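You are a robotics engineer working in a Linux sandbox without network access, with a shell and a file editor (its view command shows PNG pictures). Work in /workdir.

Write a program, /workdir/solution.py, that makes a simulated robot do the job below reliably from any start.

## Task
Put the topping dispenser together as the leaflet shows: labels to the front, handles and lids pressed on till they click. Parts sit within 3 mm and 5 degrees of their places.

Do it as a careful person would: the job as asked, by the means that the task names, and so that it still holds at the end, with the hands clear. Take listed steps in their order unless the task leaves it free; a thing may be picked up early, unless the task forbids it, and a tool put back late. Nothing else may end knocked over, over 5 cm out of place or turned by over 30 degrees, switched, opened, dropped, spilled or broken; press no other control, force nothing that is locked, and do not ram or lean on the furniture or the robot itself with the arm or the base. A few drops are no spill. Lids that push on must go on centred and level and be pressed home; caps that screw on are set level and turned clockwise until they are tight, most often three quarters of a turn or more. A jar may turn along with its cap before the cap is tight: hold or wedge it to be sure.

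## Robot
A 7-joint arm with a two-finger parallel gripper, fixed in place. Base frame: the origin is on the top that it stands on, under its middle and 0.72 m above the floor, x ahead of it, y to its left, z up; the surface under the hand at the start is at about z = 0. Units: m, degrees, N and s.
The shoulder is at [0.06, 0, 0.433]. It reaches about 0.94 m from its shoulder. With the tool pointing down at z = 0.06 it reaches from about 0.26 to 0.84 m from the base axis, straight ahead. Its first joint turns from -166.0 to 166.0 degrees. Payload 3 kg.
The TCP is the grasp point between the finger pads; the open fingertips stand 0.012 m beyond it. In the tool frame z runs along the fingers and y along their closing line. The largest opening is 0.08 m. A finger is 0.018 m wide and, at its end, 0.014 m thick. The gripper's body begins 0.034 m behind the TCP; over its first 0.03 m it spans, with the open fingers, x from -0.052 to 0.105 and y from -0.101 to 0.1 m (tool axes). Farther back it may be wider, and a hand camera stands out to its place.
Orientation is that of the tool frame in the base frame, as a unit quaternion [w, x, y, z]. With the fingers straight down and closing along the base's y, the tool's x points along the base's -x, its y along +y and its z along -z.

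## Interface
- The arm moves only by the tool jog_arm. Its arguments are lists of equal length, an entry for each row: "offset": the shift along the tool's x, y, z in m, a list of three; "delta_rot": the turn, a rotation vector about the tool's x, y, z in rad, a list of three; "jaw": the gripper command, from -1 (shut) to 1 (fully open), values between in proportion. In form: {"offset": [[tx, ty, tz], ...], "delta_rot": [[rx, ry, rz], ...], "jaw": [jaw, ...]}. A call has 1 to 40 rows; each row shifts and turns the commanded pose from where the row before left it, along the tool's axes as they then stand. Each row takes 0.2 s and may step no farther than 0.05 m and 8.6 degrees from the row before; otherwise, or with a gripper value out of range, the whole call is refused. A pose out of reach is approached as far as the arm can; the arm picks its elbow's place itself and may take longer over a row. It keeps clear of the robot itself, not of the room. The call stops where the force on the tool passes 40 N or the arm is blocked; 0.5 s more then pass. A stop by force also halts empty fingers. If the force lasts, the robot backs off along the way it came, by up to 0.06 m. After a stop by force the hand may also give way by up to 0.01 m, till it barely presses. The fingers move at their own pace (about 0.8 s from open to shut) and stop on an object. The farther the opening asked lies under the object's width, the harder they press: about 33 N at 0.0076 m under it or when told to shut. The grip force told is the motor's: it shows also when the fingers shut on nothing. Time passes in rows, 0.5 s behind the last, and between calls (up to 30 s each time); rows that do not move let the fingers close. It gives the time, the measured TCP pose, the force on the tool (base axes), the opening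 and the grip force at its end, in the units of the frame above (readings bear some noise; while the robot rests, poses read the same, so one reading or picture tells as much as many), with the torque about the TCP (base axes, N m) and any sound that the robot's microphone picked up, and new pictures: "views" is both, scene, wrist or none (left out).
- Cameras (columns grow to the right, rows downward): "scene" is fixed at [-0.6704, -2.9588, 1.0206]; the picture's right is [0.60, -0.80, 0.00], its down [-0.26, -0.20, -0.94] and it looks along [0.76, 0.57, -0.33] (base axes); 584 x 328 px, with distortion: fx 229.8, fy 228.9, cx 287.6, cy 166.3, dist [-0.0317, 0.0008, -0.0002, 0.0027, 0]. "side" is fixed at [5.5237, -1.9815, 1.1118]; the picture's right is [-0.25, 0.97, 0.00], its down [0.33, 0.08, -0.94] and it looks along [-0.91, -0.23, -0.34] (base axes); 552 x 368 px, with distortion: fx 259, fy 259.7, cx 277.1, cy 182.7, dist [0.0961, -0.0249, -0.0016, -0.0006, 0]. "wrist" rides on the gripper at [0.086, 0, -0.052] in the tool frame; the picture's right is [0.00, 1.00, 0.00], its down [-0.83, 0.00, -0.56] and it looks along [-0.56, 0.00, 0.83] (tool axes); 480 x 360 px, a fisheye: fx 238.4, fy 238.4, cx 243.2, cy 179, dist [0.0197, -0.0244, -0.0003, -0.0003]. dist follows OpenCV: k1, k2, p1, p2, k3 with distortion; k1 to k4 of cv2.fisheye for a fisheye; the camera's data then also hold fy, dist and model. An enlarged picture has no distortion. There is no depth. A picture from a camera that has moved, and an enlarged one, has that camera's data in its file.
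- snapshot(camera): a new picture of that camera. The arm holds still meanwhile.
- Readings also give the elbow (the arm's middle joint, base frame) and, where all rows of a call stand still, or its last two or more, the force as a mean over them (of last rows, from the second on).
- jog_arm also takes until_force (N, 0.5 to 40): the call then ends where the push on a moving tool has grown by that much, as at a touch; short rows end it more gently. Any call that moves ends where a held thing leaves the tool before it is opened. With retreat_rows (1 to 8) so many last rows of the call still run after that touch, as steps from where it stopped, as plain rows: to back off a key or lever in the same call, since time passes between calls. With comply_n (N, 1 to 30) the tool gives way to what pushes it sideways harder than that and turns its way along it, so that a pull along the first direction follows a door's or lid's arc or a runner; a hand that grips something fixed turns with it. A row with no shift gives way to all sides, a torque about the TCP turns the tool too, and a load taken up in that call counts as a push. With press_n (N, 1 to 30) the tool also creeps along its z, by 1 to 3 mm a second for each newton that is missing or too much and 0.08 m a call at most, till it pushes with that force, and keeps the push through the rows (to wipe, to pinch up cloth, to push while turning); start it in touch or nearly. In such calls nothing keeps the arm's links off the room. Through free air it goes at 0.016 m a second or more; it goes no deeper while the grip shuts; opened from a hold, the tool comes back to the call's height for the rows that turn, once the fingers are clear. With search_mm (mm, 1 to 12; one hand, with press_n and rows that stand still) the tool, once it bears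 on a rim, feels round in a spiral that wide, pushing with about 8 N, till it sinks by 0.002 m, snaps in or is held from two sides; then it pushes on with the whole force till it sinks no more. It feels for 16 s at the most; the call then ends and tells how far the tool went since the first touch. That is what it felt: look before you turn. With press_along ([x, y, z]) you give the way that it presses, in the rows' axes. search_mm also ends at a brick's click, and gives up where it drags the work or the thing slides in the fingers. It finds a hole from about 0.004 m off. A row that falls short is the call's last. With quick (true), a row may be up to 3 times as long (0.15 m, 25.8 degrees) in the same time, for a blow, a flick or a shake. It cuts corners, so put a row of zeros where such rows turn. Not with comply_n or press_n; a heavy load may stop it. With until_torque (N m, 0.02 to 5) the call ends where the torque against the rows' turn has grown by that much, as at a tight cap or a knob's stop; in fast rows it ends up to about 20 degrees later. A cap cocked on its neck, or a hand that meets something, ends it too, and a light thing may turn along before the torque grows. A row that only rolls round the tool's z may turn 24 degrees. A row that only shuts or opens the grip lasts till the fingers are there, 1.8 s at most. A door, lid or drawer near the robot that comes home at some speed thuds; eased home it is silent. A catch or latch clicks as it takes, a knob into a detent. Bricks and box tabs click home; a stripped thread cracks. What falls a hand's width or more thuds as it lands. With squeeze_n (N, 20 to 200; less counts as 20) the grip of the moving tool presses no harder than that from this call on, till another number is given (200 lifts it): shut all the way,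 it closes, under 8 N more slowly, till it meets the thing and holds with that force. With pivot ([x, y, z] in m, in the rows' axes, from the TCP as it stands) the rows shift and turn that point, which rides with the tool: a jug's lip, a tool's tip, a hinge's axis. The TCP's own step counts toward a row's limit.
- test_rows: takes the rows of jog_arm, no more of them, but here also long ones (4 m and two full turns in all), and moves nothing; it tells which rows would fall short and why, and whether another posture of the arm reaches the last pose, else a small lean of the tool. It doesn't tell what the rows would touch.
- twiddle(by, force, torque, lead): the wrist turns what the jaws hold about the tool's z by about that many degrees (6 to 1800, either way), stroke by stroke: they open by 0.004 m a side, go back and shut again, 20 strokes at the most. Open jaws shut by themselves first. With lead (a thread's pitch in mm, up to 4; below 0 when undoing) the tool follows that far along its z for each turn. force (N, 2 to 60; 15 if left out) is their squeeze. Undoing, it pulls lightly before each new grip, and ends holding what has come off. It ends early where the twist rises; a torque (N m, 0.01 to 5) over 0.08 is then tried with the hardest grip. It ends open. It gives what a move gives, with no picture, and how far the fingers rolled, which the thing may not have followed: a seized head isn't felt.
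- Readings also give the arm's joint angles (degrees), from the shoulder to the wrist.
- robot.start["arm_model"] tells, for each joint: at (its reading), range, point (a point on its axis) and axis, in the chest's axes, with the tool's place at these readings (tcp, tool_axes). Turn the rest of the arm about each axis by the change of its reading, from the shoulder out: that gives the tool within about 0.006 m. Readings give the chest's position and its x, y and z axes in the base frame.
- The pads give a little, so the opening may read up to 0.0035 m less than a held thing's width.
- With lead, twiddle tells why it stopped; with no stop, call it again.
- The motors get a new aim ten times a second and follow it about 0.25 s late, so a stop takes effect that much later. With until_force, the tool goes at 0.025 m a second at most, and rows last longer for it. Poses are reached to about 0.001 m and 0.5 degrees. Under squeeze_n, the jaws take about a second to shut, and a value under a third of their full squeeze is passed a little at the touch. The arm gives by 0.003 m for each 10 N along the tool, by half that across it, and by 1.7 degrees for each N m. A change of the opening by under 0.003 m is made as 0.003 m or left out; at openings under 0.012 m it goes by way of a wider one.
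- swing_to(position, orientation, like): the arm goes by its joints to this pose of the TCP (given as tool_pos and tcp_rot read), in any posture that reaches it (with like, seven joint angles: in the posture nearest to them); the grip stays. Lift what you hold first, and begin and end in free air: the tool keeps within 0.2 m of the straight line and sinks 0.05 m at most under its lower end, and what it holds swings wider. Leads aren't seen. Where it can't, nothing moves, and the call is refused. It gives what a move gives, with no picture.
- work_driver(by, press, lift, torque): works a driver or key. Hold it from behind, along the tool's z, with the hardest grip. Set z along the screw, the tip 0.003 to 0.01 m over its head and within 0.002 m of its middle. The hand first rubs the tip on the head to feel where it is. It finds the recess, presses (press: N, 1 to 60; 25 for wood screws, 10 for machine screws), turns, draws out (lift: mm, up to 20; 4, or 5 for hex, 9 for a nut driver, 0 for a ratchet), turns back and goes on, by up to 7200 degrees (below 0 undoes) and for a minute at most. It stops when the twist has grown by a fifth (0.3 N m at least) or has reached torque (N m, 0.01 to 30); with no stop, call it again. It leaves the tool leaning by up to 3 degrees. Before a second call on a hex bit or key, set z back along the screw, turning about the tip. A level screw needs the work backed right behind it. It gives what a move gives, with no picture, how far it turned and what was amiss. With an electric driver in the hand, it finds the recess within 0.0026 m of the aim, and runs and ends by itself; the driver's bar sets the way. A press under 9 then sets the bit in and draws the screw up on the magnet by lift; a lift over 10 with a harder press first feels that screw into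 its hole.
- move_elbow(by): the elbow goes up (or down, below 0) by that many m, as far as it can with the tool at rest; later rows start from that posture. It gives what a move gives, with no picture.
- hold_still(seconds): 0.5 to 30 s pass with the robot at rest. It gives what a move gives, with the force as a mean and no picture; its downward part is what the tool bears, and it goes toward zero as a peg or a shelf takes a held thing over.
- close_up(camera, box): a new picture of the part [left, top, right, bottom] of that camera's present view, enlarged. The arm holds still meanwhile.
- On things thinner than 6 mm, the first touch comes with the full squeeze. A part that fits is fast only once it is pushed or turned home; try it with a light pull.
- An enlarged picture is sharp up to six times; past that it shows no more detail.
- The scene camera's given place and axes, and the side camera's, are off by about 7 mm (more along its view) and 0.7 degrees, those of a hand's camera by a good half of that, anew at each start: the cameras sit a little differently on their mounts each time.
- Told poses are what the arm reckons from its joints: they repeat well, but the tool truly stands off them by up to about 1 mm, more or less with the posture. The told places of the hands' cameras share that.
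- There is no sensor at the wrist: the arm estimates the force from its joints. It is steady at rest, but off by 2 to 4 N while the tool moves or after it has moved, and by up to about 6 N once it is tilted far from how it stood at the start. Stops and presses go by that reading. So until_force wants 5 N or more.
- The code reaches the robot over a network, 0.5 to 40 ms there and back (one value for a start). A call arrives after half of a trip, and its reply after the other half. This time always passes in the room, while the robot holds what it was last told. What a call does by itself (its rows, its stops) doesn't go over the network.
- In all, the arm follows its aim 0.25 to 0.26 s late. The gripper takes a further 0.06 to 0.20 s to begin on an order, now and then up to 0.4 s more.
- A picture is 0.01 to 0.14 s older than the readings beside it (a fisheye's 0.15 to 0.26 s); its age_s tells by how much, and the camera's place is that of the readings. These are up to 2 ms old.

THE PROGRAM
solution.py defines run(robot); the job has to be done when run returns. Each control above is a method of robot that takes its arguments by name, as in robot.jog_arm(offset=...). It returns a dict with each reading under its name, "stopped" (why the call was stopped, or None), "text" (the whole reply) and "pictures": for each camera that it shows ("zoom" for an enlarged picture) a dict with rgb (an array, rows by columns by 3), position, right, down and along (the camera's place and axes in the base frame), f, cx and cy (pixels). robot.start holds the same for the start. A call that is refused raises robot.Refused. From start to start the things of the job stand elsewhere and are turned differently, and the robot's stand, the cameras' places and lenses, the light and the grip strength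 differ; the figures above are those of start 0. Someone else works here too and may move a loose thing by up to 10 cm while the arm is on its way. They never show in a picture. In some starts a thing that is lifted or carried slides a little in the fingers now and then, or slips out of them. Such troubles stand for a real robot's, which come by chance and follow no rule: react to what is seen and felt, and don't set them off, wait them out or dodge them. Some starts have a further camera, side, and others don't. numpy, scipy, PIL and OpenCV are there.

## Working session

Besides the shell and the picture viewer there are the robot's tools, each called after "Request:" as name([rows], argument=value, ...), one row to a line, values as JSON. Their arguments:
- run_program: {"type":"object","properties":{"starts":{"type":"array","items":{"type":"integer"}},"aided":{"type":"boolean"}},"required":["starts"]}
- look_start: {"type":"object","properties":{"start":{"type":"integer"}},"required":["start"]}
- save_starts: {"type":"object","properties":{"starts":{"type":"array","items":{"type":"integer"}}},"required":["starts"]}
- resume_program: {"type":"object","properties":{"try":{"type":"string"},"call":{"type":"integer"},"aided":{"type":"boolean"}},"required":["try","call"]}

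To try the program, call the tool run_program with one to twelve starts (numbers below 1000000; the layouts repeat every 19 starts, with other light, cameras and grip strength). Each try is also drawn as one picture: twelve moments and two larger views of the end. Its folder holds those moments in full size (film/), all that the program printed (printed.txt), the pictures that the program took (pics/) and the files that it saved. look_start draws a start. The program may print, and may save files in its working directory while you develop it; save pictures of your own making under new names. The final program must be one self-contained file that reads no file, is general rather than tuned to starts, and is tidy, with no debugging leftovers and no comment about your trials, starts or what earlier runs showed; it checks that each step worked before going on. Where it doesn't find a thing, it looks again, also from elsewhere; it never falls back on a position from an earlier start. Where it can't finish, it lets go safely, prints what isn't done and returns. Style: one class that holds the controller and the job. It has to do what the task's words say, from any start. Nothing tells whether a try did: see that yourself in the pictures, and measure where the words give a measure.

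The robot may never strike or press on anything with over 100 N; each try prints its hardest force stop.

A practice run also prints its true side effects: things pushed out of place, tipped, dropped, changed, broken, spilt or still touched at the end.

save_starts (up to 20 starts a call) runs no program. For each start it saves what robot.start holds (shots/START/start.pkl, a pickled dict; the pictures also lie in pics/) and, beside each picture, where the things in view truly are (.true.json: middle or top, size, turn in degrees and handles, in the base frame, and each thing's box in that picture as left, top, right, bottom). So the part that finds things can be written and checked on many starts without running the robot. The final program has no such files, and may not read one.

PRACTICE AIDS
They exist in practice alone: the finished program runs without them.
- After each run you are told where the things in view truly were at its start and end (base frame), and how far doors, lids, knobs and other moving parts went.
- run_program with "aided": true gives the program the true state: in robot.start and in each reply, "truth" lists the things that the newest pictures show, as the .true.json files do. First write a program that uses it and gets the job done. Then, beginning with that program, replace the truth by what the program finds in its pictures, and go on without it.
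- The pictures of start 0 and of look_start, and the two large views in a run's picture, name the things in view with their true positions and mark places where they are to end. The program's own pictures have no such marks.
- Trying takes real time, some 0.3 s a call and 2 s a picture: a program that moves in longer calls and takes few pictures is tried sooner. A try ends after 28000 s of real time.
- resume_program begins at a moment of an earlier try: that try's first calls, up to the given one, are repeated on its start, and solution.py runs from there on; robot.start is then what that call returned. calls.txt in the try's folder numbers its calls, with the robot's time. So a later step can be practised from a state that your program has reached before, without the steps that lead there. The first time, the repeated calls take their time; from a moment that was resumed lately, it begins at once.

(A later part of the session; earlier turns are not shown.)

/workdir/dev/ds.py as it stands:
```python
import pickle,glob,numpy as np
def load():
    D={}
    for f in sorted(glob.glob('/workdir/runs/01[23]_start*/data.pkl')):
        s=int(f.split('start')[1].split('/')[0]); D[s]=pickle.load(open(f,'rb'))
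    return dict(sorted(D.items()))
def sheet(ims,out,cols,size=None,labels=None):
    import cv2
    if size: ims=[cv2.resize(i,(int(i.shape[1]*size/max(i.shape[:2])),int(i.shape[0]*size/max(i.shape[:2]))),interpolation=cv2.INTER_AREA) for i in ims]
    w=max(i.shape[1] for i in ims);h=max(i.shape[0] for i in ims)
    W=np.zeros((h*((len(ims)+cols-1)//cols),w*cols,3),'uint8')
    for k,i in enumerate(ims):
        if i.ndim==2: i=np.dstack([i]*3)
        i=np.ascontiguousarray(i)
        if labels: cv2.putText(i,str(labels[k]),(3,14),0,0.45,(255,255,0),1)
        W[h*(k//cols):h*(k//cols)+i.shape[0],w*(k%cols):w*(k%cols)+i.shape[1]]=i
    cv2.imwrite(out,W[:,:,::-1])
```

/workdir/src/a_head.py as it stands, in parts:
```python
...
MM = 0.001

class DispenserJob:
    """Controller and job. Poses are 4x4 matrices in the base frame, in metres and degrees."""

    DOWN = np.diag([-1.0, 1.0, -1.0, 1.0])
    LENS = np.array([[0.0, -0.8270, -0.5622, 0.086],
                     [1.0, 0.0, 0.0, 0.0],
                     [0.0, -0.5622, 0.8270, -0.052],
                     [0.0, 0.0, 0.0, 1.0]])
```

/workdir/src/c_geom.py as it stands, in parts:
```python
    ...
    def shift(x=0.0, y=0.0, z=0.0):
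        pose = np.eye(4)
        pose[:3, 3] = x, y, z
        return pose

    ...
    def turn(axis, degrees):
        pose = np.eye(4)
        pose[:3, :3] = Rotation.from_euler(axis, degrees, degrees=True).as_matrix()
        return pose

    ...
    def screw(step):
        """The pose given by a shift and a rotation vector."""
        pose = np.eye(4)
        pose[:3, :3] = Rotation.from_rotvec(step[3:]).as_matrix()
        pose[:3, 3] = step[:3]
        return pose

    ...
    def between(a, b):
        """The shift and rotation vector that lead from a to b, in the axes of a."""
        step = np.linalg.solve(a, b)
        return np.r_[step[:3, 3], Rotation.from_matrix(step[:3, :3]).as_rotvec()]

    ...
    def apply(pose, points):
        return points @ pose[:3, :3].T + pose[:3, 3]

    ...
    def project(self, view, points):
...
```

View /workdir/pics/a.png

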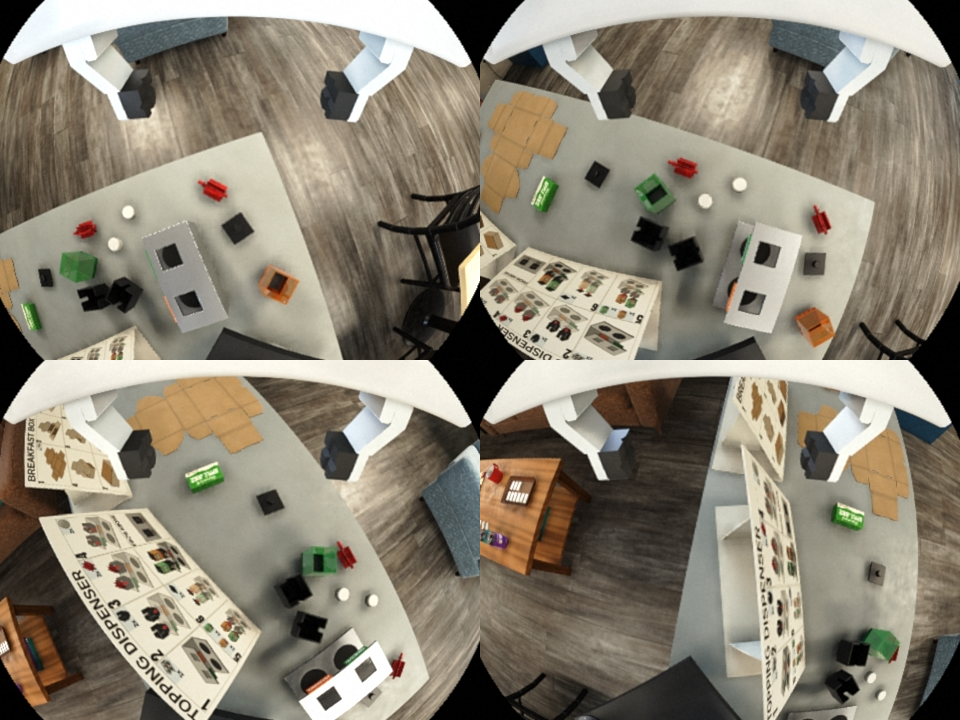

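View /workdir/pics/b.png

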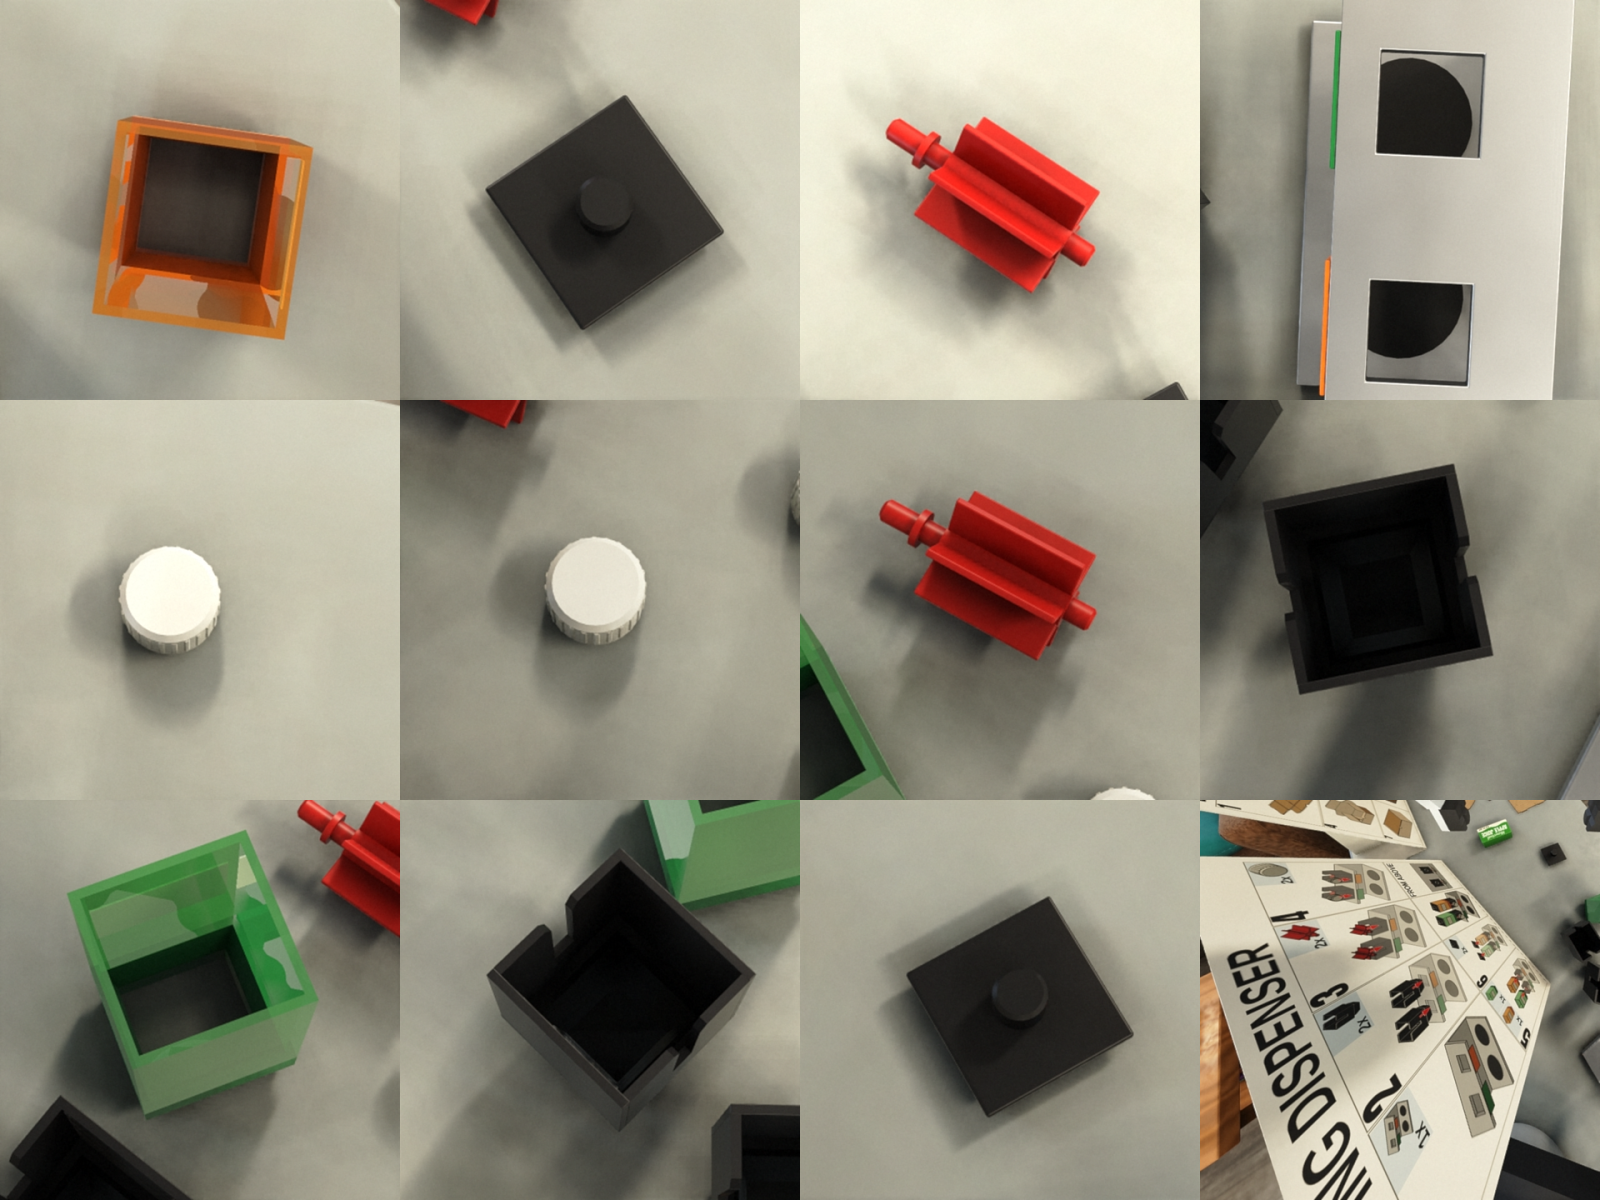

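Request:
run_program(starts=[3,7,10,14,15,16,17], aided=true)

```text
start 3: the program ran to its end; ended at 71 s after 45 calls; force stops 0; side effects: none; picture: runs/014_start3/film.png
truly, at the start (base frame, m): dispenser stand middle [0.376, 0.235, 0.053], turned 115.0 degrees; chute middle [0.4, 0.057, 0.042], turned 77.0 degrees; paddle wheel middle [0.532, 0.151, 0.018], turned 157.0 degrees; green hopper middle [0.303, 0.438, 0.048], turned -179.0 degrees; chute middle [0.426, 0.556, 0.042], turned -94.0 degrees; paddle wheel middle [0.414, 0.425, 0.018], turned -152.0 degrees; orange hopper middle [0.377, -0.032, 0.048], turned -163.0 degrees; dispenser handle middle [0.52, 0.254, 0.01], turned -21.0 degrees; hopper lid middle [0.529, -0.044, 0.013], turned 167.0 degrees; dispenser handle middle [0.515, 0.339, 0.01], turned -126.0 degrees; hopper lid middle [0.492, 0.664, 0.013], turned -31.0 degrees; leaflet middle [0.107, 0.475, 0.133], turned 88.0 degrees
truly, at the end (base frame, m): dispenser stand middle [0.376, 0.235, 0.053], turned 115.0 degrees; chute middle [0.4, 0.057, 0.042], turned 77.0 degrees; paddle wheel middle [0.532, 0.151, 0.018], turned 157.0 degrees; green hopper middle [0.303, 0.438, 0.048], turned -179.0 degrees; chute middle [0.426, 0.556, 0.042], turned -94.0 degrees; paddle wheel middle [0.414, 0.425, 0.018], turned -152.0 degrees; orange hopper middle [0.377, -0.032, 0.048], turned -163.0 degrees; dispenser handle middle [0.52, 0.254, 0.01], turned -21.0 degrees; hopper lid middle [0.529, -0.044, 0.013], turned 167.0 degrees; dispenser handle middle [0.515, 0.339, 0.01], turned -126.0 degrees; hopper lid middle [0.492, 0.664, 0.013], turned -31.0 degrees; leaflet middle [0.107, 0.475, 0.133], turned 88.0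 degrees
truly, parts that move: breakfast box left inner wall turns from 90 (shut) to 0 (open) degrees: 0 at the start, 0 to 0 on the way, 0 at the end
12 ['stopped', 'text', 'clock', 'tool_pos', 'tcp_rot', 'wrist_force', 'mean force', 'wrist_torque', 'grip_width', 'gripper_force', 'joint angles', 'elbow', "joints allow a turn about the tool's z of", 'chest position', 'chest axes', 'truth', 'pictures']

start 7: the program ran to its end; ended at 71 s after 43 calls; force stops 0; side effects: none; picture: runs/014_start7/film.png
truly, at the start (base frame, m): dispenser stand middle [0.264, 0.259, 0.053], turned -102.0 degrees; chute middle [0.46, 0.236, 0.042], turned -174.0 degrees; paddle wheel middle [0.455, 0.043, 0.018], turned -162.0 degrees; green hopper middle [0.239, 0.535, 0.048], turned 69.0 degrees; chute middle [0.354, 0.442, 0.042], turned 162.0 degrees; paddle wheel middle [0.495, 0.489, 0.018], turned -161.0 degrees; orange hopper middle [0.34, 0.018, 0.048], turned -152.0 degrees; dispenser handle middle [0.385, 0.17, 0.01], turned 97.0 degrees; hopper lid middle [0.472, -0.058, 0.013], turned 70.0 degrees; dispenser handle middle [0.49, 0.326, 0.01], turned 95.0 degrees; hopper lid middle [0.446, 0.591, 0.013], turned 95.0 degrees
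truly, at the end (base frame, m): dispenser stand middle [0.264, 0.259, 0.053], turned -102.0 degrees; chute middle [0.46, 0.236, 0.042], turned -174.0 degrees; paddle wheel middle [0.455, 0.043, 0.018], turned -162.0 degrees; green hopper middle [0.239, 0.535, 0.048], turned 69.0 degrees; chute middle [0.354, 0.442, 0.042], turned 162.0 degrees; paddle wheel middle [0.495, 0.489, 0.018], turned -161.0 degrees; orange hopper middle [0.34, 0.018, 0.048], turned -152.0 degrees; dispenser handle middle [0.385, 0.17, 0.01], turned 97.0 degrees; hopper lid middle [0.472, -0.058, 0.013], turned 70.0 degrees; dispenser handle middle [0.49, 0.326, 0.01], turned 95.0 degrees; hopper lid middle [0.446, 0.591, 0.013], turned 95.0 degrees; leaflet middle [0.041, 0.52, 0.133], turned 85.0 degrees
truly, parts that move: breakfast box left inner wall turns from 90 (shut) to 0 (open) degrees: 0 at the start, 0 to 0 on the way, 0 at the end
11 ['stopped', 'text', 'clock', 'tool_pos', 'tcp_rot', 'wrist_force', 'mean force', 'wrist_torque', 'grip_width', 'gripper_force', 'joint angles', 'elbow', "joints allow a turn about the tool's z of", 'chest position', 'chest axes', 'truth', 'pictures']

start 10: the program ran to its end; ended at 72 s after 45 calls; force stops 0; side effects: none; picture: runs/014_start10/film.png
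truly, at the start (base frame, m): dispenser stand middle [0.327, 0.21, 0.053], turned 94.0 degrees; chute middle [0.394, 0.041, 0.042], turned -118.0 degrees; paddle wheel middle [0.513, 0.047, 0.018], turned 157.0 degrees; green hopper middle [0.282, 0.55, 0.048], turned -178.0 degrees; chute middle [0.32, 0.404, 0.042], turned -114.0 degrees; paddle wheel middle [0.509, 0.301, 0.018], turned 154.0 degrees; orange hopper middle [0.343, -0.072, 0.048], turned 144.0 degrees; dispenser handle middle [0.438, 0.208, 0.01], turned -36.0 degrees; hopper lid middle [0.524, -0.088, 0.013], turned 163.0 degrees; hopper lid middle [0.509, 0.554, 0.013], turned -118.0 degrees; leaflet middle [0.097, 0.474, 0.133], turned 102.0 degrees
truly, at the end (base frame, m): dispenser stand middle [0.327, 0.21, 0.053], turned 94.0 degrees; chute middle [0.394, 0.041, 0.042], turned -118.0 degrees; paddle wheel middle [0.513, 0.047, 0.018], turned 157.0 degrees; green hopper middle [0.282, 0.55, 0.048], turned -178.0 degrees; chute middle [0.32, 0.404, 0.042], turned -114.0 degrees; paddle wheel middle [0.509, 0.301, 0.018], turned 154.0 degrees; orange hopper middle [0.343, -0.072, 0.048], turned 144.0 degrees; dispenser handle middle [0.438, 0.208, 0.01], turned -36.0 degrees; hopper lid middle [0.524, -0.088, 0.013], turned 163.0 degrees; dispenser handle middle [0.438, 0.135, 0.01], turned 141.0 degrees; hopper lid middle [0.509, 0.554, 0.013], turned -118.0 degrees; leaflet middle [0.097, 0.474, 0.133], turned 102.0 degrees
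12 ['stopped', 'text', 'clock', 'tool_pos', 'tcp_rot', 'wrist_force', 'mean force', 'wrist_torque', 'grip_width', 'gripper_force', 'joint angles', 'elbow', "joints allow a turn about the tool's z of", 'chest position', 'chest axes', 'truth', 'pictures']

start 14: the program ran to its end; ended at 71 s after 43 calls; force stops 0; side effects: none; picture: runs/014_start14/film.png
truly, at the start (base frame, m): dispenser stand middle [0.246, 0.254, 0.053], turned 79.0 degrees; chute middle [0.347, 0.021, 0.042], turned 69.0 degrees; paddle wheel middle [0.501, 0.04, 0.018], turned 164.0 degrees; green hopper middle [0.377, 0.484, 0.048], turned -94.0 degrees; chute middle [0.275, 0.428, 0.042], turned -76.0 degrees; paddle wheel middle [0.479, 0.463, 0.018], turned -173.0 degrees; orange hopper middle [0.394, 0.136, 0.048], turned -80.0 degrees; dispenser handle middle [0.465, 0.186, 0.01], turned -63.0 degrees; hopper lid middle [0.469, -0.073, 0.013], turned -157.0 degrees; dispenser handle middle [0.366, 0.416, 0.01], turned 166.0 degrees; hopper lid middle [0.393, 0.688, 0.013], turned -147.0 degrees
truly, at the end (base frame, m): dispenser stand middle [0.246, 0.254, 0.053], turned 79.0 degrees; chute middle [0.347, 0.021, 0.042], turned 69.0 degrees; paddle wheel middle [0.501, 0.04, 0.018], turned 164.0 degrees; green hopper middle [0.377, 0.484, 0.048], turned -94.0 degrees; chute middle [0.275, 0.428, 0.042], turned -76.0 degrees; paddle wheel middle [0.479, 0.463, 0.018], turned -173.0 degrees; orange hopper middle [0.394, 0.136, 0.048], turned -80.0 degrees; dispenser handle middle [0.465, 0.186, 0.01], turned -63.0 degrees; hopper lid middle [0.469, -0.073, 0.013], turned -157.0 degrees; dispenser handle middle [0.366, 0.416, 0.01], turned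 166.0 degrees; hopper lid middle [0.393, 0.688, 0.013], turned -147.0 degrees; leaflet middle [0.033, 0.474, 0.133], turned 85.0 degrees
truly, parts that move: breakfast box left inner wall turns from 90 (shut) to 0 (open) degrees: 0 at the start, 0 to 0 on the way, 0 at the end
11 ['stopped', 'text', 'clock', 'tool_pos', 'tcp_rot', 'wrist_force', 'mean force', 'wrist_torque', 'grip_width', 'gripper_force', 'joint angles', 'elbow', "joints allow a turn about the tool's z of", 'chest position', 'chest axes', 'truth', 'pictures']

start 15: the program ran to its end; ended at 69 s after 43 calls; force stops 0; side effects: none; picture: runs/014_start15/film.png
truly, at the start (base frame, m): dispenser stand middle [0.335, 0.208, 0.053], turned 140.0 degrees; chute middle [0.376, 0.037, 0.042], turned -153.0 degrees; paddle wheel middle [0.508, 0.001, 0.018], turned -164.0 degrees; green hopper middle [0.416, 0.434, 0.048], turned 110.0 degrees; chute middle [0.429, 0.545, 0.042], turned -30.0 degrees; paddle wheel middle [0.509, 0.351, 0.018], turned -158.0 degrees; orange hopper middle [0.529, 0.117, 0.048], turned -106.0 degrees; dispenser handle middle [0.52, 0.19, 0.01], turned 136.0 degrees; hopper lid middle [0.435, -0.11, 0.013], turned 127.0 degrees; dispenser handle middle [0.494, 0.254, 0.01], turned 88.0 degrees; hopper lid middle [0.535, 0.614, 0.013], turned -13.0 degrees
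truly, at the end (base frame, m): dispenser stand middle [0.335, 0.208, 0.053], turned 140.0 degrees; chute middle [0.376, 0.037, 0.042], turned -153.0 degrees; paddle wheel middle [0.508, 0.001, 0.018], turned -164.0 degrees; green hopper middle [0.416, 0.434, 0.048], turned 110.0 degrees; chute middle [0.429, 0.545, 0.042], turned -30.0 degrees; paddle wheel middle [0.509, 0.351, 0.018], turned -158.0 degrees; orange hopper middle [0.529, 0.117, 0.048], turned -106.0 degrees; dispenser handle middle [0.52, 0.19, 0.01], turned 136.0 degrees; hopper lid middle [0.435, -0.11, 0.013], turned 127.0 degrees; dispenser handle middle [0.494, 0.254, 0.01], turned 88.0 degrees; hopper lid middle [0.535, 0.614, 0.013], turned -13.0 degrees
11 ['stopped', 'text', 'clock', 'tool_pos', 'tcp_rot', 'wrist_force', 'mean force', 'wrist_torque', 'grip_width', 'gripper_force', 'joint angles', 'elbow', "joints allow a turn about the tool's z of", 'chest position', 'chest axes', 'truth', 'pictures']

start 16: the program ran to its end; ended at 72 s after 43 calls; force stops 0; side effects: none; picture: runs/014_start16/film.png
truly, at the start (base frame, m): dispenser stand middle [0.276, 0.251, 0.053], turned 178.0 degrees; chute middle [0.273, 0.03, 0.042], turned -175.0 degrees; paddle wheel middle [0.464, 0.019, 0.018], turned -159.0 degrees; green hopper middle [0.316, 0.382, 0.048], turned -49.0 degrees; chute middle [0.447, 0.629, 0.042], turned -49.0 degrees; paddle wheel middle [0.444, 0.405, 0.018], turned 179.0 degrees; orange hopper middle [0.341, 0.12, 0.048], turned -143.0 degrees; dispenser handle middle [0.498, 0.155, 0.01], turned 98.0 degrees; hopper lid middle [0.388, -0.082, 0.013], turned 165.0 degrees; dispenser handle middle [0.474, 0.264, 0.01], turned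 42.0 degrees; hopper lid middle [0.487, 0.517, 0.013], turned 92.0 degrees
truly, at the end (base frame, m): dispenser stand middle [0.276, 0.251, 0.053], turned 178.0 degrees; chute middle [0.273, 0.03, 0.042], turned -175.0 degrees; paddle wheel middle [0.464, 0.019, 0.018], turned -159.0 degrees; green hopper middle [0.316, 0.382, 0.048], turned -49.0 degrees; chute middle [0.447, 0.629, 0.042], turned -49.0 degrees; paddle wheel middle [0.444, 0.405, 0.018], turned 179.0 degrees; orange hopper middle [0.341, 0.12, 0.048], turned -143.0 degrees; dispenser handle middle [0.498, 0.155, 0.01], turned 98.0 degrees; hopper lid middle [0.388, -0.082, 0.013], turned 165.0 degrees; dispenser handle middle [0.474, 0.264, 0.01], turned 42.0 degrees; hopper lid middle [0.487, 0.517, 0.013], turned 92.0 degrees; leaflet middle [0.031, 0.468, 0.133], turned 84.0 degrees
truly, parts that move: breakfast box left inner wall turns from 90 (shut) to 0 (open) degrees: 0 at the start, 0 to 0 on the way, 0 at the end
11 ['stopped', 'text', 'clock', 'tool_pos', 'tcp_rot', 'wrist_force', 'mean force', 'wrist_torque', 'grip_width', 'gripper_force', 'joint angles', 'elbow', "joints allow a turn about the tool's z of", 'chest position', 'chest axes', 'truth', 'pictures']

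start 17: the program ran to its end; ended at 70 s after 43 calls; force stops 0; side effects: none; picture: runs/014_start17/film.png
truly, at the start (base frame, m): dispenser stand middle [0.312, 0.263, 0.053], turned 83.0 degrees; chute middle [0.35, 0.079, 0.042], turned 120.0 degrees; paddle wheel middle [0.452, 0.05, 0.018], turned 167.0 degrees; green hopper middle [0.373, 0.462, 0.048], turned -159.0 degrees; chute middle [0.486, 0.665, 0.042], turned -109.0 degrees; paddle wheel middle [0.448, 0.442, 0.018], turned -176.0 degrees; orange hopper middle [0.301, -0.024, 0.048], turned 88.0 degrees; dispenser handle middle [0.457, 0.189, 0.01], turned 83.0 degrees; hopper lid middle [0.529, -0.05, 0.013], turned -141.0 degrees; dispenser handle middle [0.509, 0.382, 0.01], turned 133.0 degrees; hopper lid middle [0.456, 0.564, 0.013], turned 102.0 degrees
truly, at the end (base frame, m): dispenser stand middle [0.312, 0.263, 0.053], turned 83.0 degrees; chute middle [0.35, 0.079, 0.042], turned 120.0 degrees; paddle wheel middle [0.452, 0.05, 0.018], turned 167.0 degrees; green hopper middle [0.373, 0.462, 0.048], turned -159.0 degrees; chute middle [0.486, 0.665, 0.042], turned -109.0 degrees; paddle wheel middle [0.448, 0.442, 0.018], turned -176.0 degrees; orange hopper middle [0.301, -0.024, 0.048], turned 88.0 degrees; dispenser handle middle [0.457, 0.189, 0.01], turned 83.0 degrees; hopper lid middle [0.529, -0.05, 0.013], turned -141.0 degrees; dispenser handle middle [0.509, 0.382, 0.01], turned 133.0 degrees; hopper lid middle [0.456, 0.564, 0.013], turned 102.0 degrees; leaflet middle [0.074, 0.525, 0.133], turned 93.0 degrees
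truly, parts that move: breakfast box left inner wall turns from 90 (shut) to 0 (open) degrees: 0 at the start, 0 to 0 on the way, 0 at the end
11 ['stopped', 'text', 'clock', 'tool_pos', 'tcp_rot', 'wrist_force', 'mean force', 'wrist_torque', 'grip_width', 'gripper_force', 'joint angles', 'elbow', "joints allow a turn about the tool's z of", 'chest position', 'chest axes', 'truth', 'pictures']
```

```bash
cd /workdir && sed -i 's/01\[23\]_start/01[234]_start/' dev/ds.py && python3 -c "
import sys; sys.path.insert(0,'dev')
from ds import *
D=load()
sheet([v.rgb[::-1,::-1] for s in (3,8) for v in D[s]['stand']],'pics/a.png',4,420)
"; ls start0 pics | head -60
```

```text
pics:
a.png
b.png

start0:
pics
```

View /workdir/pics/a.png

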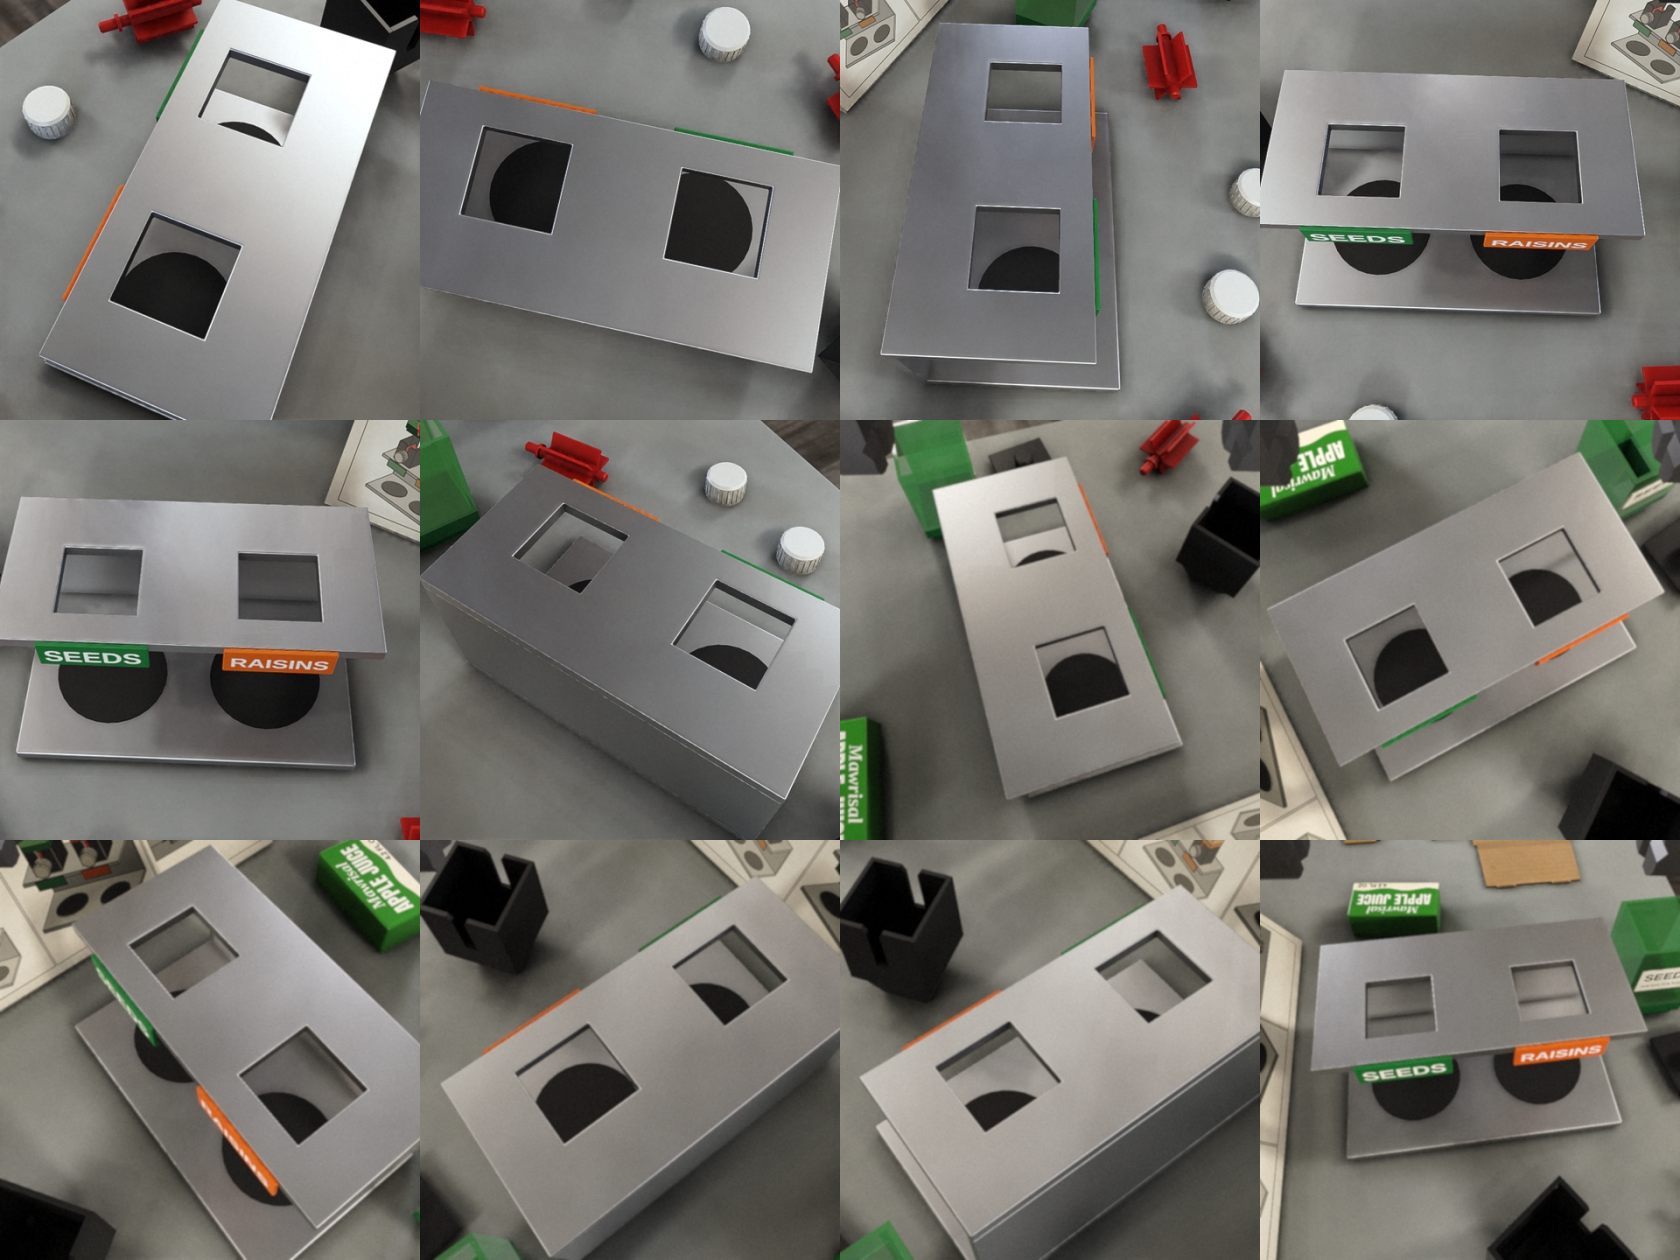

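```bash
cd /workdir && cat > src/d_shapes.py <<'EOF'

    # ----------------------------------------------------------------- shapes

    @staticmethod
    def block(xs, ys, zs):
        return np.array(list(itertools.product(xs, ys, zs)), float)

    @staticmethod
    def lathe(profile, axis=2, sides=24, at=(0, 0, 0)):
        """Corners of a round solid with the profile [(place along the axis, radius), ...]."""
        angles = np.arange(sides) * 2 * np.pi / sides
        rings = np.array([[radius * np.cos(angle), radius * np.sin(angle), place]
                          for place, radius in profile for angle in angles])
        return np.roll(rings, axis + 1, 1) + at

    @classmethod
    def tube(cls, outer, inner, zs):
        """The four walls of a square tube."""
        walls = [cls.block(xs, (-outer, outer), zs) for xs in ((-outer, -inner), (inner, outer))]
        return walls + [cls.block((-inner, inner), ys, zs) for ys in ((-outer, -inner), (inner, outer))]

    @staticmethod
    def make_shape(solids, spacing):
        """Faces and edge samples of a union of convex solids whose corners are given in mm."""
        hulls = [ConvexHull(corners * MM) for corners in solids]
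        faces = [np.unique(hull.equations.round(7), axis=0) for hull in hulls]
        rows = []
        for hull in hulls:
            for facet, corner in np.argwhere(hull.neighbors > np.arange(hull.nsimplex)[:, None]):
                normals = hull.equations[[facet, hull.neighbors[facet, corner]], :3]
                a, b = hull.points[np.delete(hull.simplices[facet], corner)]
                length = np.linalg.norm(b - a)
                count = max(1, round(length / (spacing * MM)))
                if normals[0] @ normals[1] < 0.9999:
                    rows += [[*(a + (b - a) * (index + 0.5) / count), *((b - a) / length),
                              *normals.ravel(), length / count] for index in range(count)]
        rows = np.array(rows)
        for shares in ((1, 1), (1, -0.6), (-0.6, 1)):
            probes = rows[:, :3] + 0.1 * MM * (shares[0] * rows[:, 6:9] + shares[1] * rows[:, 9:12])
            buried = [(probes @ face[:, :3].T + face[:, 3]).max(1) < -1e-6 for face in faces]
            rows = rows[~np.any(buried, 0)]
        corners = np.vstack(solids) * MM
        return SimpleNamespace(faces=faces, points=rows[:, :3], tangents=rows[:, 3:6],
                               normals=rows[:, 6:12].reshape(-1, 2, 3), lengths=rows[:, 12],
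                               corners=corners[ConvexHull(corners).vertices],
                               middle=(corners.min(0) + corners.max(0)) / 2)

    def make_shapes(self):
        """The parts as they stand on the table, front toward -y."""
        block, lathe, tube = self.block, self.lathe, self.tube
        plate = (97, 105)
        stand = [block((-105, 105), (-63, 63), (0, 8)), block((-105, 105), (55, 63), (8, 97)),
                 block((-105, 105), (-37.5, -20.1), plate), block((-105, 105), (25.1, 62.5), plate)]
        stand += [block(xs, (-20.1, 25.1), plate) for xs in ((-105, -72.6), (-27.4, 27.4), (72.6, 105))]
        stand += [block((x - 30, x + 30), (-40, -37.5), (82, 105)) for x in (-50, 50)]
        stand += [lathe([(8, 32), (8.5, 32)], sides=48, at=(x, -6, 0)) for x in (-50, 50)]
        chute = tube(28, 25, (28, 49)) + [block(xs, (-28, 28), (49, 84)) for xs in ((-28, -25), (25, 28))]
        chute += [np.array([[sx * x, sy * y, z] for y in (25, 28) for x, z in
                            ((25, 49), (4.4, 49), (4.4, 81), (7, 84), (25, 84))])
                  for sx in (-1, 1) for sy in (-1, 1)]
        chute += [np.vstack([block((-22, 22), (-22, 22), (18, 28)), block((-16, 16), (-16, 16), [0])])]
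        vane = block((0, 20), (-15.5, 29.3), (-1, 1))
        wheel = [self.apply(self.turn("y", angle), vane) for angle in range(0, 360, 60)]
        wheel += [lathe(profile, 1, 16) for profile in (
            [(-39, 3), (-38, 4), (38, 4), (39, 3)], [(-26.3, 6.5), (-23, 6.5)], [(-15.5, 7), (29.3, 7)])]
        hopper = tube(28, 25, (10, 95)) + [block((-24.8, 24.8), (-24.8, 24.8), (0, 10))]
        lid = [block((-28, 28), (-28, 28), (6.5, 10)), block((-24.9, 24.9), (-24.9, 24.9), (0, 6.5)),
               lathe([(10, 9), (24.5, 9), (26, 7.5)])]
        handle = [lathe([(0, 16), (18, 16), (20, 14)], sides=32)]
        return {"stand": self.make_shape(stand, 6), "chute": self.make_shape(chute, 3),
                "wheel": self.make_shape(wheel, 3), "hopper": self.make_shape(hopper, 3),
                "lid": self.make_shape(lid, 3), "handle": self.make_shape(handle, 4)}

    def blocked(self, shape, pose, points, eye):
        """Which of the points the shape hides from the eye."""
        back = np.linalg.inv(pose)
        points, eye = self.apply(back, points), self.apply(back, eye)
        hidden = np.zeros(len(points), bool)
        for face in shape.faces:
            near = points @ face[:, :3].T + face[:, 3] + 0.05 * MM
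            far = face[:, :3] @ eye + face[:, 3] + 0.05 * MM
            share = near / np.where(near == far, 1e-12, near - far)
            enter = np.where(near > 0, np.where(far > 0, 2, share), 0).max(1)
            hidden |= enter < np.where(far > 0, share, 1).min(1, where=near <= 0, initial=1)
        return hidden
EOF
cat > src/e_fit.py <<'EOF'

    # ------------------------------------------------------------ model fitting

    def eye(self, view):
        return (view.told @ self.mount)[:3, 3]

    @staticmethod
    def in_frame(view, pixels, border=3):
        inside = ((pixels > border) & (pixels < np.array(view.rgb.shape[1::-1]) - border - 1)).all(-1)
        return inside if view.dist is None else inside & (np.linalg.norm(pixels - view.centre, axis=-1) < 1.1 * view.f)

    @staticmethod
    def sample(image, pixels):
        flat = np.asarray(pixels, np.float32).reshape(len(pixels), -1, 2)
        values = cv2.remap(image, flat, None, cv2.INTER_LINEAR, borderMode=cv2.BORDER_REPLICATE)
        return values.reshape(pixels.shape[:-1] + image.shape[2:])

    @staticmethod
    def tones(view):
        """The picture, smoothed and with its dark tones lifted."""
        if not hasattr(view, "tones"):
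            view.tones = cv2.GaussianBlur((view.rgb.astype(np.float32) / 255 + 0.02) ** 0.7, (0, 0), 0.8)
        return view.tones

    def hidden(self, view, points, screens):
        """Which of the points lie outside the picture or behind one of the (shape, pose) screens."""
        hidden = ~self.in_frame(view, self.project(view, points))
        for shape, pose in screens:
            hidden[~hidden] = self.blocked(shape, pose, points[~hidden], self.eye(view))
        return hidden

    def edges(self, view, shape, pose, screens=()):
        """The edge samples in view: their indices, their normals in the picture and their weights."""
        eye = self.apply(np.linalg.inv(pose), self.eye(view))
        rays = eye - shape.points
        rays /= np.linalg.norm(rays, axis=1, keepdims=True)
        facing = np.einsum("nkj,nj->nk", shape.normals, rays)
        outline = (facing > 0).sum(1) == 1
        crease = (facing > 0.1).all(1) & (np.prod(shape.normals, 1).sum(1) < 0.8)
        index = np.flatnonzero(outline | crease)
        index = index[~self.hidden(view, self.apply(pose, shape.points[index]), [(shape, pose), *screens])]
        ends = [self.project(view, self.apply(pose, shape.points[index] + way * shape.tangents[index]))
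                for way in (-MM / 2, MM / 2)]
        along = ends[1] - ends[0]
        scale = np.linalg.norm(along, axis=1) + 1e-9
        weights = shape.lengths[index] / MM * scale * np.where(outline[index], 1, 0.5)
        return index, along[:, ::-1] * [1, -1] / scale[:, None], weights

    def find_edges(self, view, pixels, normals, reach):
        """For each pixel, how far along its normal the picture has an edge, and how clear that is."""
        steps = np.arange(-np.ceil(1.5 * reach) - 2, np.ceil(1.5 * reach) + 3)
        line = pixels[:, None] + steps[:, None] * normals[:, None]
        side = (normals[:, ::-1] * [1, -1])[:, None]
        profile = sum(self.sample(self.tones(view), line + way * side) for way in (-2, 0, 2)) / 3
        slope = np.linalg.norm(profile[:, 2:] - profile[:, :-2], axis=2)
        before, middle, after = slope[:, :-2], slope[:, 1:-1], slope[:, 2:]
        places = steps[2:-2] + 0.5 * (before - after) / np.minimum(before - 2 * middle + after, -1e-9)
        clarity = np.where((middle >= before) & (middle > after), middle ** 2 / (middle ** 2 + 0.04 ** 2), 0)
        best = np.argmax(clarity * middle ** 0.25 * np.exp(-0.5 * np.minimum((places / reach) ** 2, 50)), 1)
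        rows = np.arange(len(pixels))
        return np.where(clarity[rows, best] > 0, places[rows, best], 0), clarity[rows, best]

    def fit(self, shape, pose, views, spread, screens=(), reach=(8, 5, 3, 2, 1.5, 1.5), axes=None,
            mount_spread=None):
        """Fits the pose to the edges in the views; returns it and the share of its edges that agree.

        spread tells how far it may shift (mm) and turn (degrees) about its middle in the given axes.
        With mount_spread, the camera's place on the hand is fitted too.
        """
        frame = self.shift(*self.apply(pose, shape.middle))
        frame[:3, :3] = np.eye(3) if axes is None else axes[:3, :3]
        local, mount = np.linalg.solve(frame, pose), self.mount
        units = np.tile(np.repeat([MM, np.radians(1)], 3), 2)
        spread = np.r_[spread, np.zeros(6) if mount_spread is None else mount_spread] * units
        free = np.flatnonzero(spread)

        def place(state):
            self.mount = mount @ self.screw(state[6:])
            return frame @ self.screw(state[:6]) @ local

        def pixels(state, view, index):
            return self.project(view, self.apply(place(state), shape.points[index]))

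        state, agree, total = np.zeros(12), 0.0, 0.0
        for width in reach:
            slopes, misses, weights, agree, total = [], [], [], 0.0, 0.0
            for view in views:
                index, normals, weight = self.edges(view, shape, place(state), [*screens, *self.hand(view)])
                if len(index) == 0:
                    continue
                base = pixels(state, view, index)
                miss, clarity = self.find_edges(view, base, normals, width)
                slopes.append(np.stack([((pixels(state + 1e-5 * np.eye(12)[k], view, index) - base) * normals).sum(1)
                                        for k in free], 1) / 1e-5)
                misses.append(miss)
                weights.append(weight * clarity / 10)
                agree += weight @ (clarity * (np.abs(miss) < 1.5))
                total += weight.sum()
            if not slopes:
                break
            slope, miss, weight = np.vstack(slopes), np.concatenate(misses), np.concatenate(weights)
            step = np.zeros(len(free))
            for _ in range(4):
                robust = weight / (1 + ((miss - slope @ step) / (0.4 * width)) ** 2) ** 2 / (0.4 * width) ** 2
                step = np.linalg.solve(slope.T * robust @ slope + np.diag(spread[free] ** -2.0),
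                                       slope.T * robust @ miss - state[free] / spread[free] ** 2)
            state[free] += step
        return place(state), agree / max(total, 1e-9)

    def hand(self, view):
        return []
EOF
cat > dev/off.py <<'EOF'
import sys,glob,numpy as np,cv2,time
sys.path.insert(0,'/workdir/dev')
from ds import load,sheet
from types import SimpleNamespace
def source():
    return ''.join(open(f).read() for f in sorted(glob.glob('/workdir/src/*.py')))
NS={}
exec(compile(source(),'/tmp/cat.py','exec'),NS); open('/tmp/cat.py','w').write(source())
Job=NS['DispenserJob']; MM=0.001
def job(d):
    return Job(SimpleNamespace(start=d['start']))
KIND={'dispenser stand':'stand','chute':'chute','paddle wheel':'wheel','green hopper':'hopper','orange hopper':'hopper','dispenser handle':'handle','hopper lid':'lid','leaflet':'leaflet'}
def tpose(j,t):
    k=KIND[t['name']]
    return j.shift(t['centre'][0],t['centre'][1],0.018 if k=='wheel' else 0)@j.turn('z',t['yaw'])
def draw(j,v,items,scale=2,screens=(),gamma=0.7):
    im=cv2.resize((255*(v.rgb/255.)**gamma).astype('uint8'),None,fx=scale,fy=scale,interpolation=cv2.INTER_CUBIC)
    for shape,pose in items:
        idx,n,w=j.edges(v,shape,pose,[*screens,*j.hand(v)])
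        if not len(idx): continue
        p=j.project(v,j.apply(pose,shape.points[idx])); m,c=j.find_edges(v,p,n,2)
        for q,mm,cc in zip(p,m,c):
            col=(0,255,0) if abs(mm)<0.8 and cc>0.3 else (255,255,0) if abs(mm)<1.5 and cc>0.3 else (255,0,255)
            cv2.circle(im,tuple(int(round(x*8)) for x in (q+0.5)*scale-0.5),8,col,-1,cv2.LINE_AA,3)
    return im[::-1,::-1]
def err(j,a,b):
    s=j.between(a,b); return np.r_[s[:3]*1000,np.degrees(s[3:])]
np.set_printoptions(precision=2,suppress=True,linewidth=170)
EOF
cat > dev/t1.py <<'EOF'
from off import *
D=load()
for s,d in D.items():
    j=job(d); t0=time.time(); S=j.make_shapes(); t1=time.time()
    t=[t for t in d['truth'] if 'stand' in t['name']][0]; P=tpose(j,t)
    Q,sc=j.fit(S['stand'],P,d['stand'],[10,10,0,0,0,5],reach=(20,14,10,8,5,3,2,1.5,1.5,1.5),mount_spread=[5,5,5,1,1,1])
    print(s,err(j,P,Q)[[0,1,5]],round(sc,2),err(j,np.eye(4),j.mount),round(t1-t0,2),round(time.time()-t1,2))
    if s==3: sheet([draw(j,v,[(S['stand'],Q)]) for v in d['stand'][:4]],'/workdir/pics/a.png',2)
print({k:len(v.points) for k,v in S.items()})
EOF
cd dev && python3 t1.py
```

```text
0 [ 0.24  0.29 -0.18] 0.8 [ 5.83  2.51 11.26  0.25 -0.32  0.55] 0.09 0.28
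1 [ 0.28  0.66 -0.33] 0.81 [-0.19  3.06 -3.4  -0.08  0.15  0.07] 0.09 0.27
2 [0.7  0.4  0.43] 0.77 [ 1.5  -4.04  2.27 -0.49  0.08 -0.39] 0.09 0.28
3 [ 0.17  1.4  -0.93] 0.75 [-0.56 -2.1   1.79 -0.5  -0.11  0.33] 0.09 0.32
4 [ 0.69 -0.45  0.63] 0.76 [ 0.   -0.33 -2.03  0.09 -0.33 -0.86] 0.09 0.26
5 [-0.02  0.2  -0.3 ] 0.81 [ 2.67  0.73 -0.42 -0.1  -0.24  0.8 ] 0.1 0.27
6 [0.52 1.21 0.32] 0.81 [  3.9   -0.39 -11.58  -0.04  -0.29  -0.17] 0.09 0.25
7 [-0.25  0.77  0.59] 0.75 [ 1.04 -0.56  0.41 -0.34 -0.13 -0.93] 0.09 0.25
8 [0.47 0.95 1.24] 0.73 [ -2.54   3.31 -12.28  -0.27   0.82  -0.44] 0.09 0.27
9 [-1.07  0.85 -0.6 ] 0.79 [ 2.55 -3.24 -0.88  0.49 -0.    0.51] 0.09 0.27
10 [-0.35 -0.37 -0.55] 0.81 [ 1.5   0.12  2.81  0.37 -0.07  0.24] 0.09 0.24
11 [-0.45  0.61 -0.03] 0.67 [ 0.63 -2.1   0.99 -0.19 -0.34  0.22] 0.09 0.25
12 [0.43 0.66 0.09] 0.76 [ 0.09  5.27  6.91 -0.2  -0.15  0.72] 0.09 0.25
13 [ 0.94  0.14 -0.12] 0.81 [-5.49 -1.61  4.02 -0.02  0.14  0.04] 0.09 0.26
14 [0.38 1.29 0.21] 0.8 [-0.01  2.39 -8.45 -0.22  0.02 -0.12] 0.09 0.27
15 [-0.36  0.53 -1.27] 0.83 [ 0.45 -1.78 -2.6   0.11 -0.32  0.7 ] 0.09 0.28
16 [-0.43  1.42 -0.11] 0.77 [-2.73  1.01  3.33  0.27  0.26  0.  ] 0.09 0.3
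17 [ 0.18  0.26 -0.32] 0.77 [-0.69 -4.12  2.27 -0.01  0.17  0.18] 0.09 0.3
18 [1.44 0.4  0.01] 0.79 [ 1.15 -0.51  6.38  0.02 -0.35 -0.46] 0.09 0.28
{'stand': 837, 'chute': 664, 'wheel': 774, 'hopper': 548, 'lid': 424, 'handle': 256}
```

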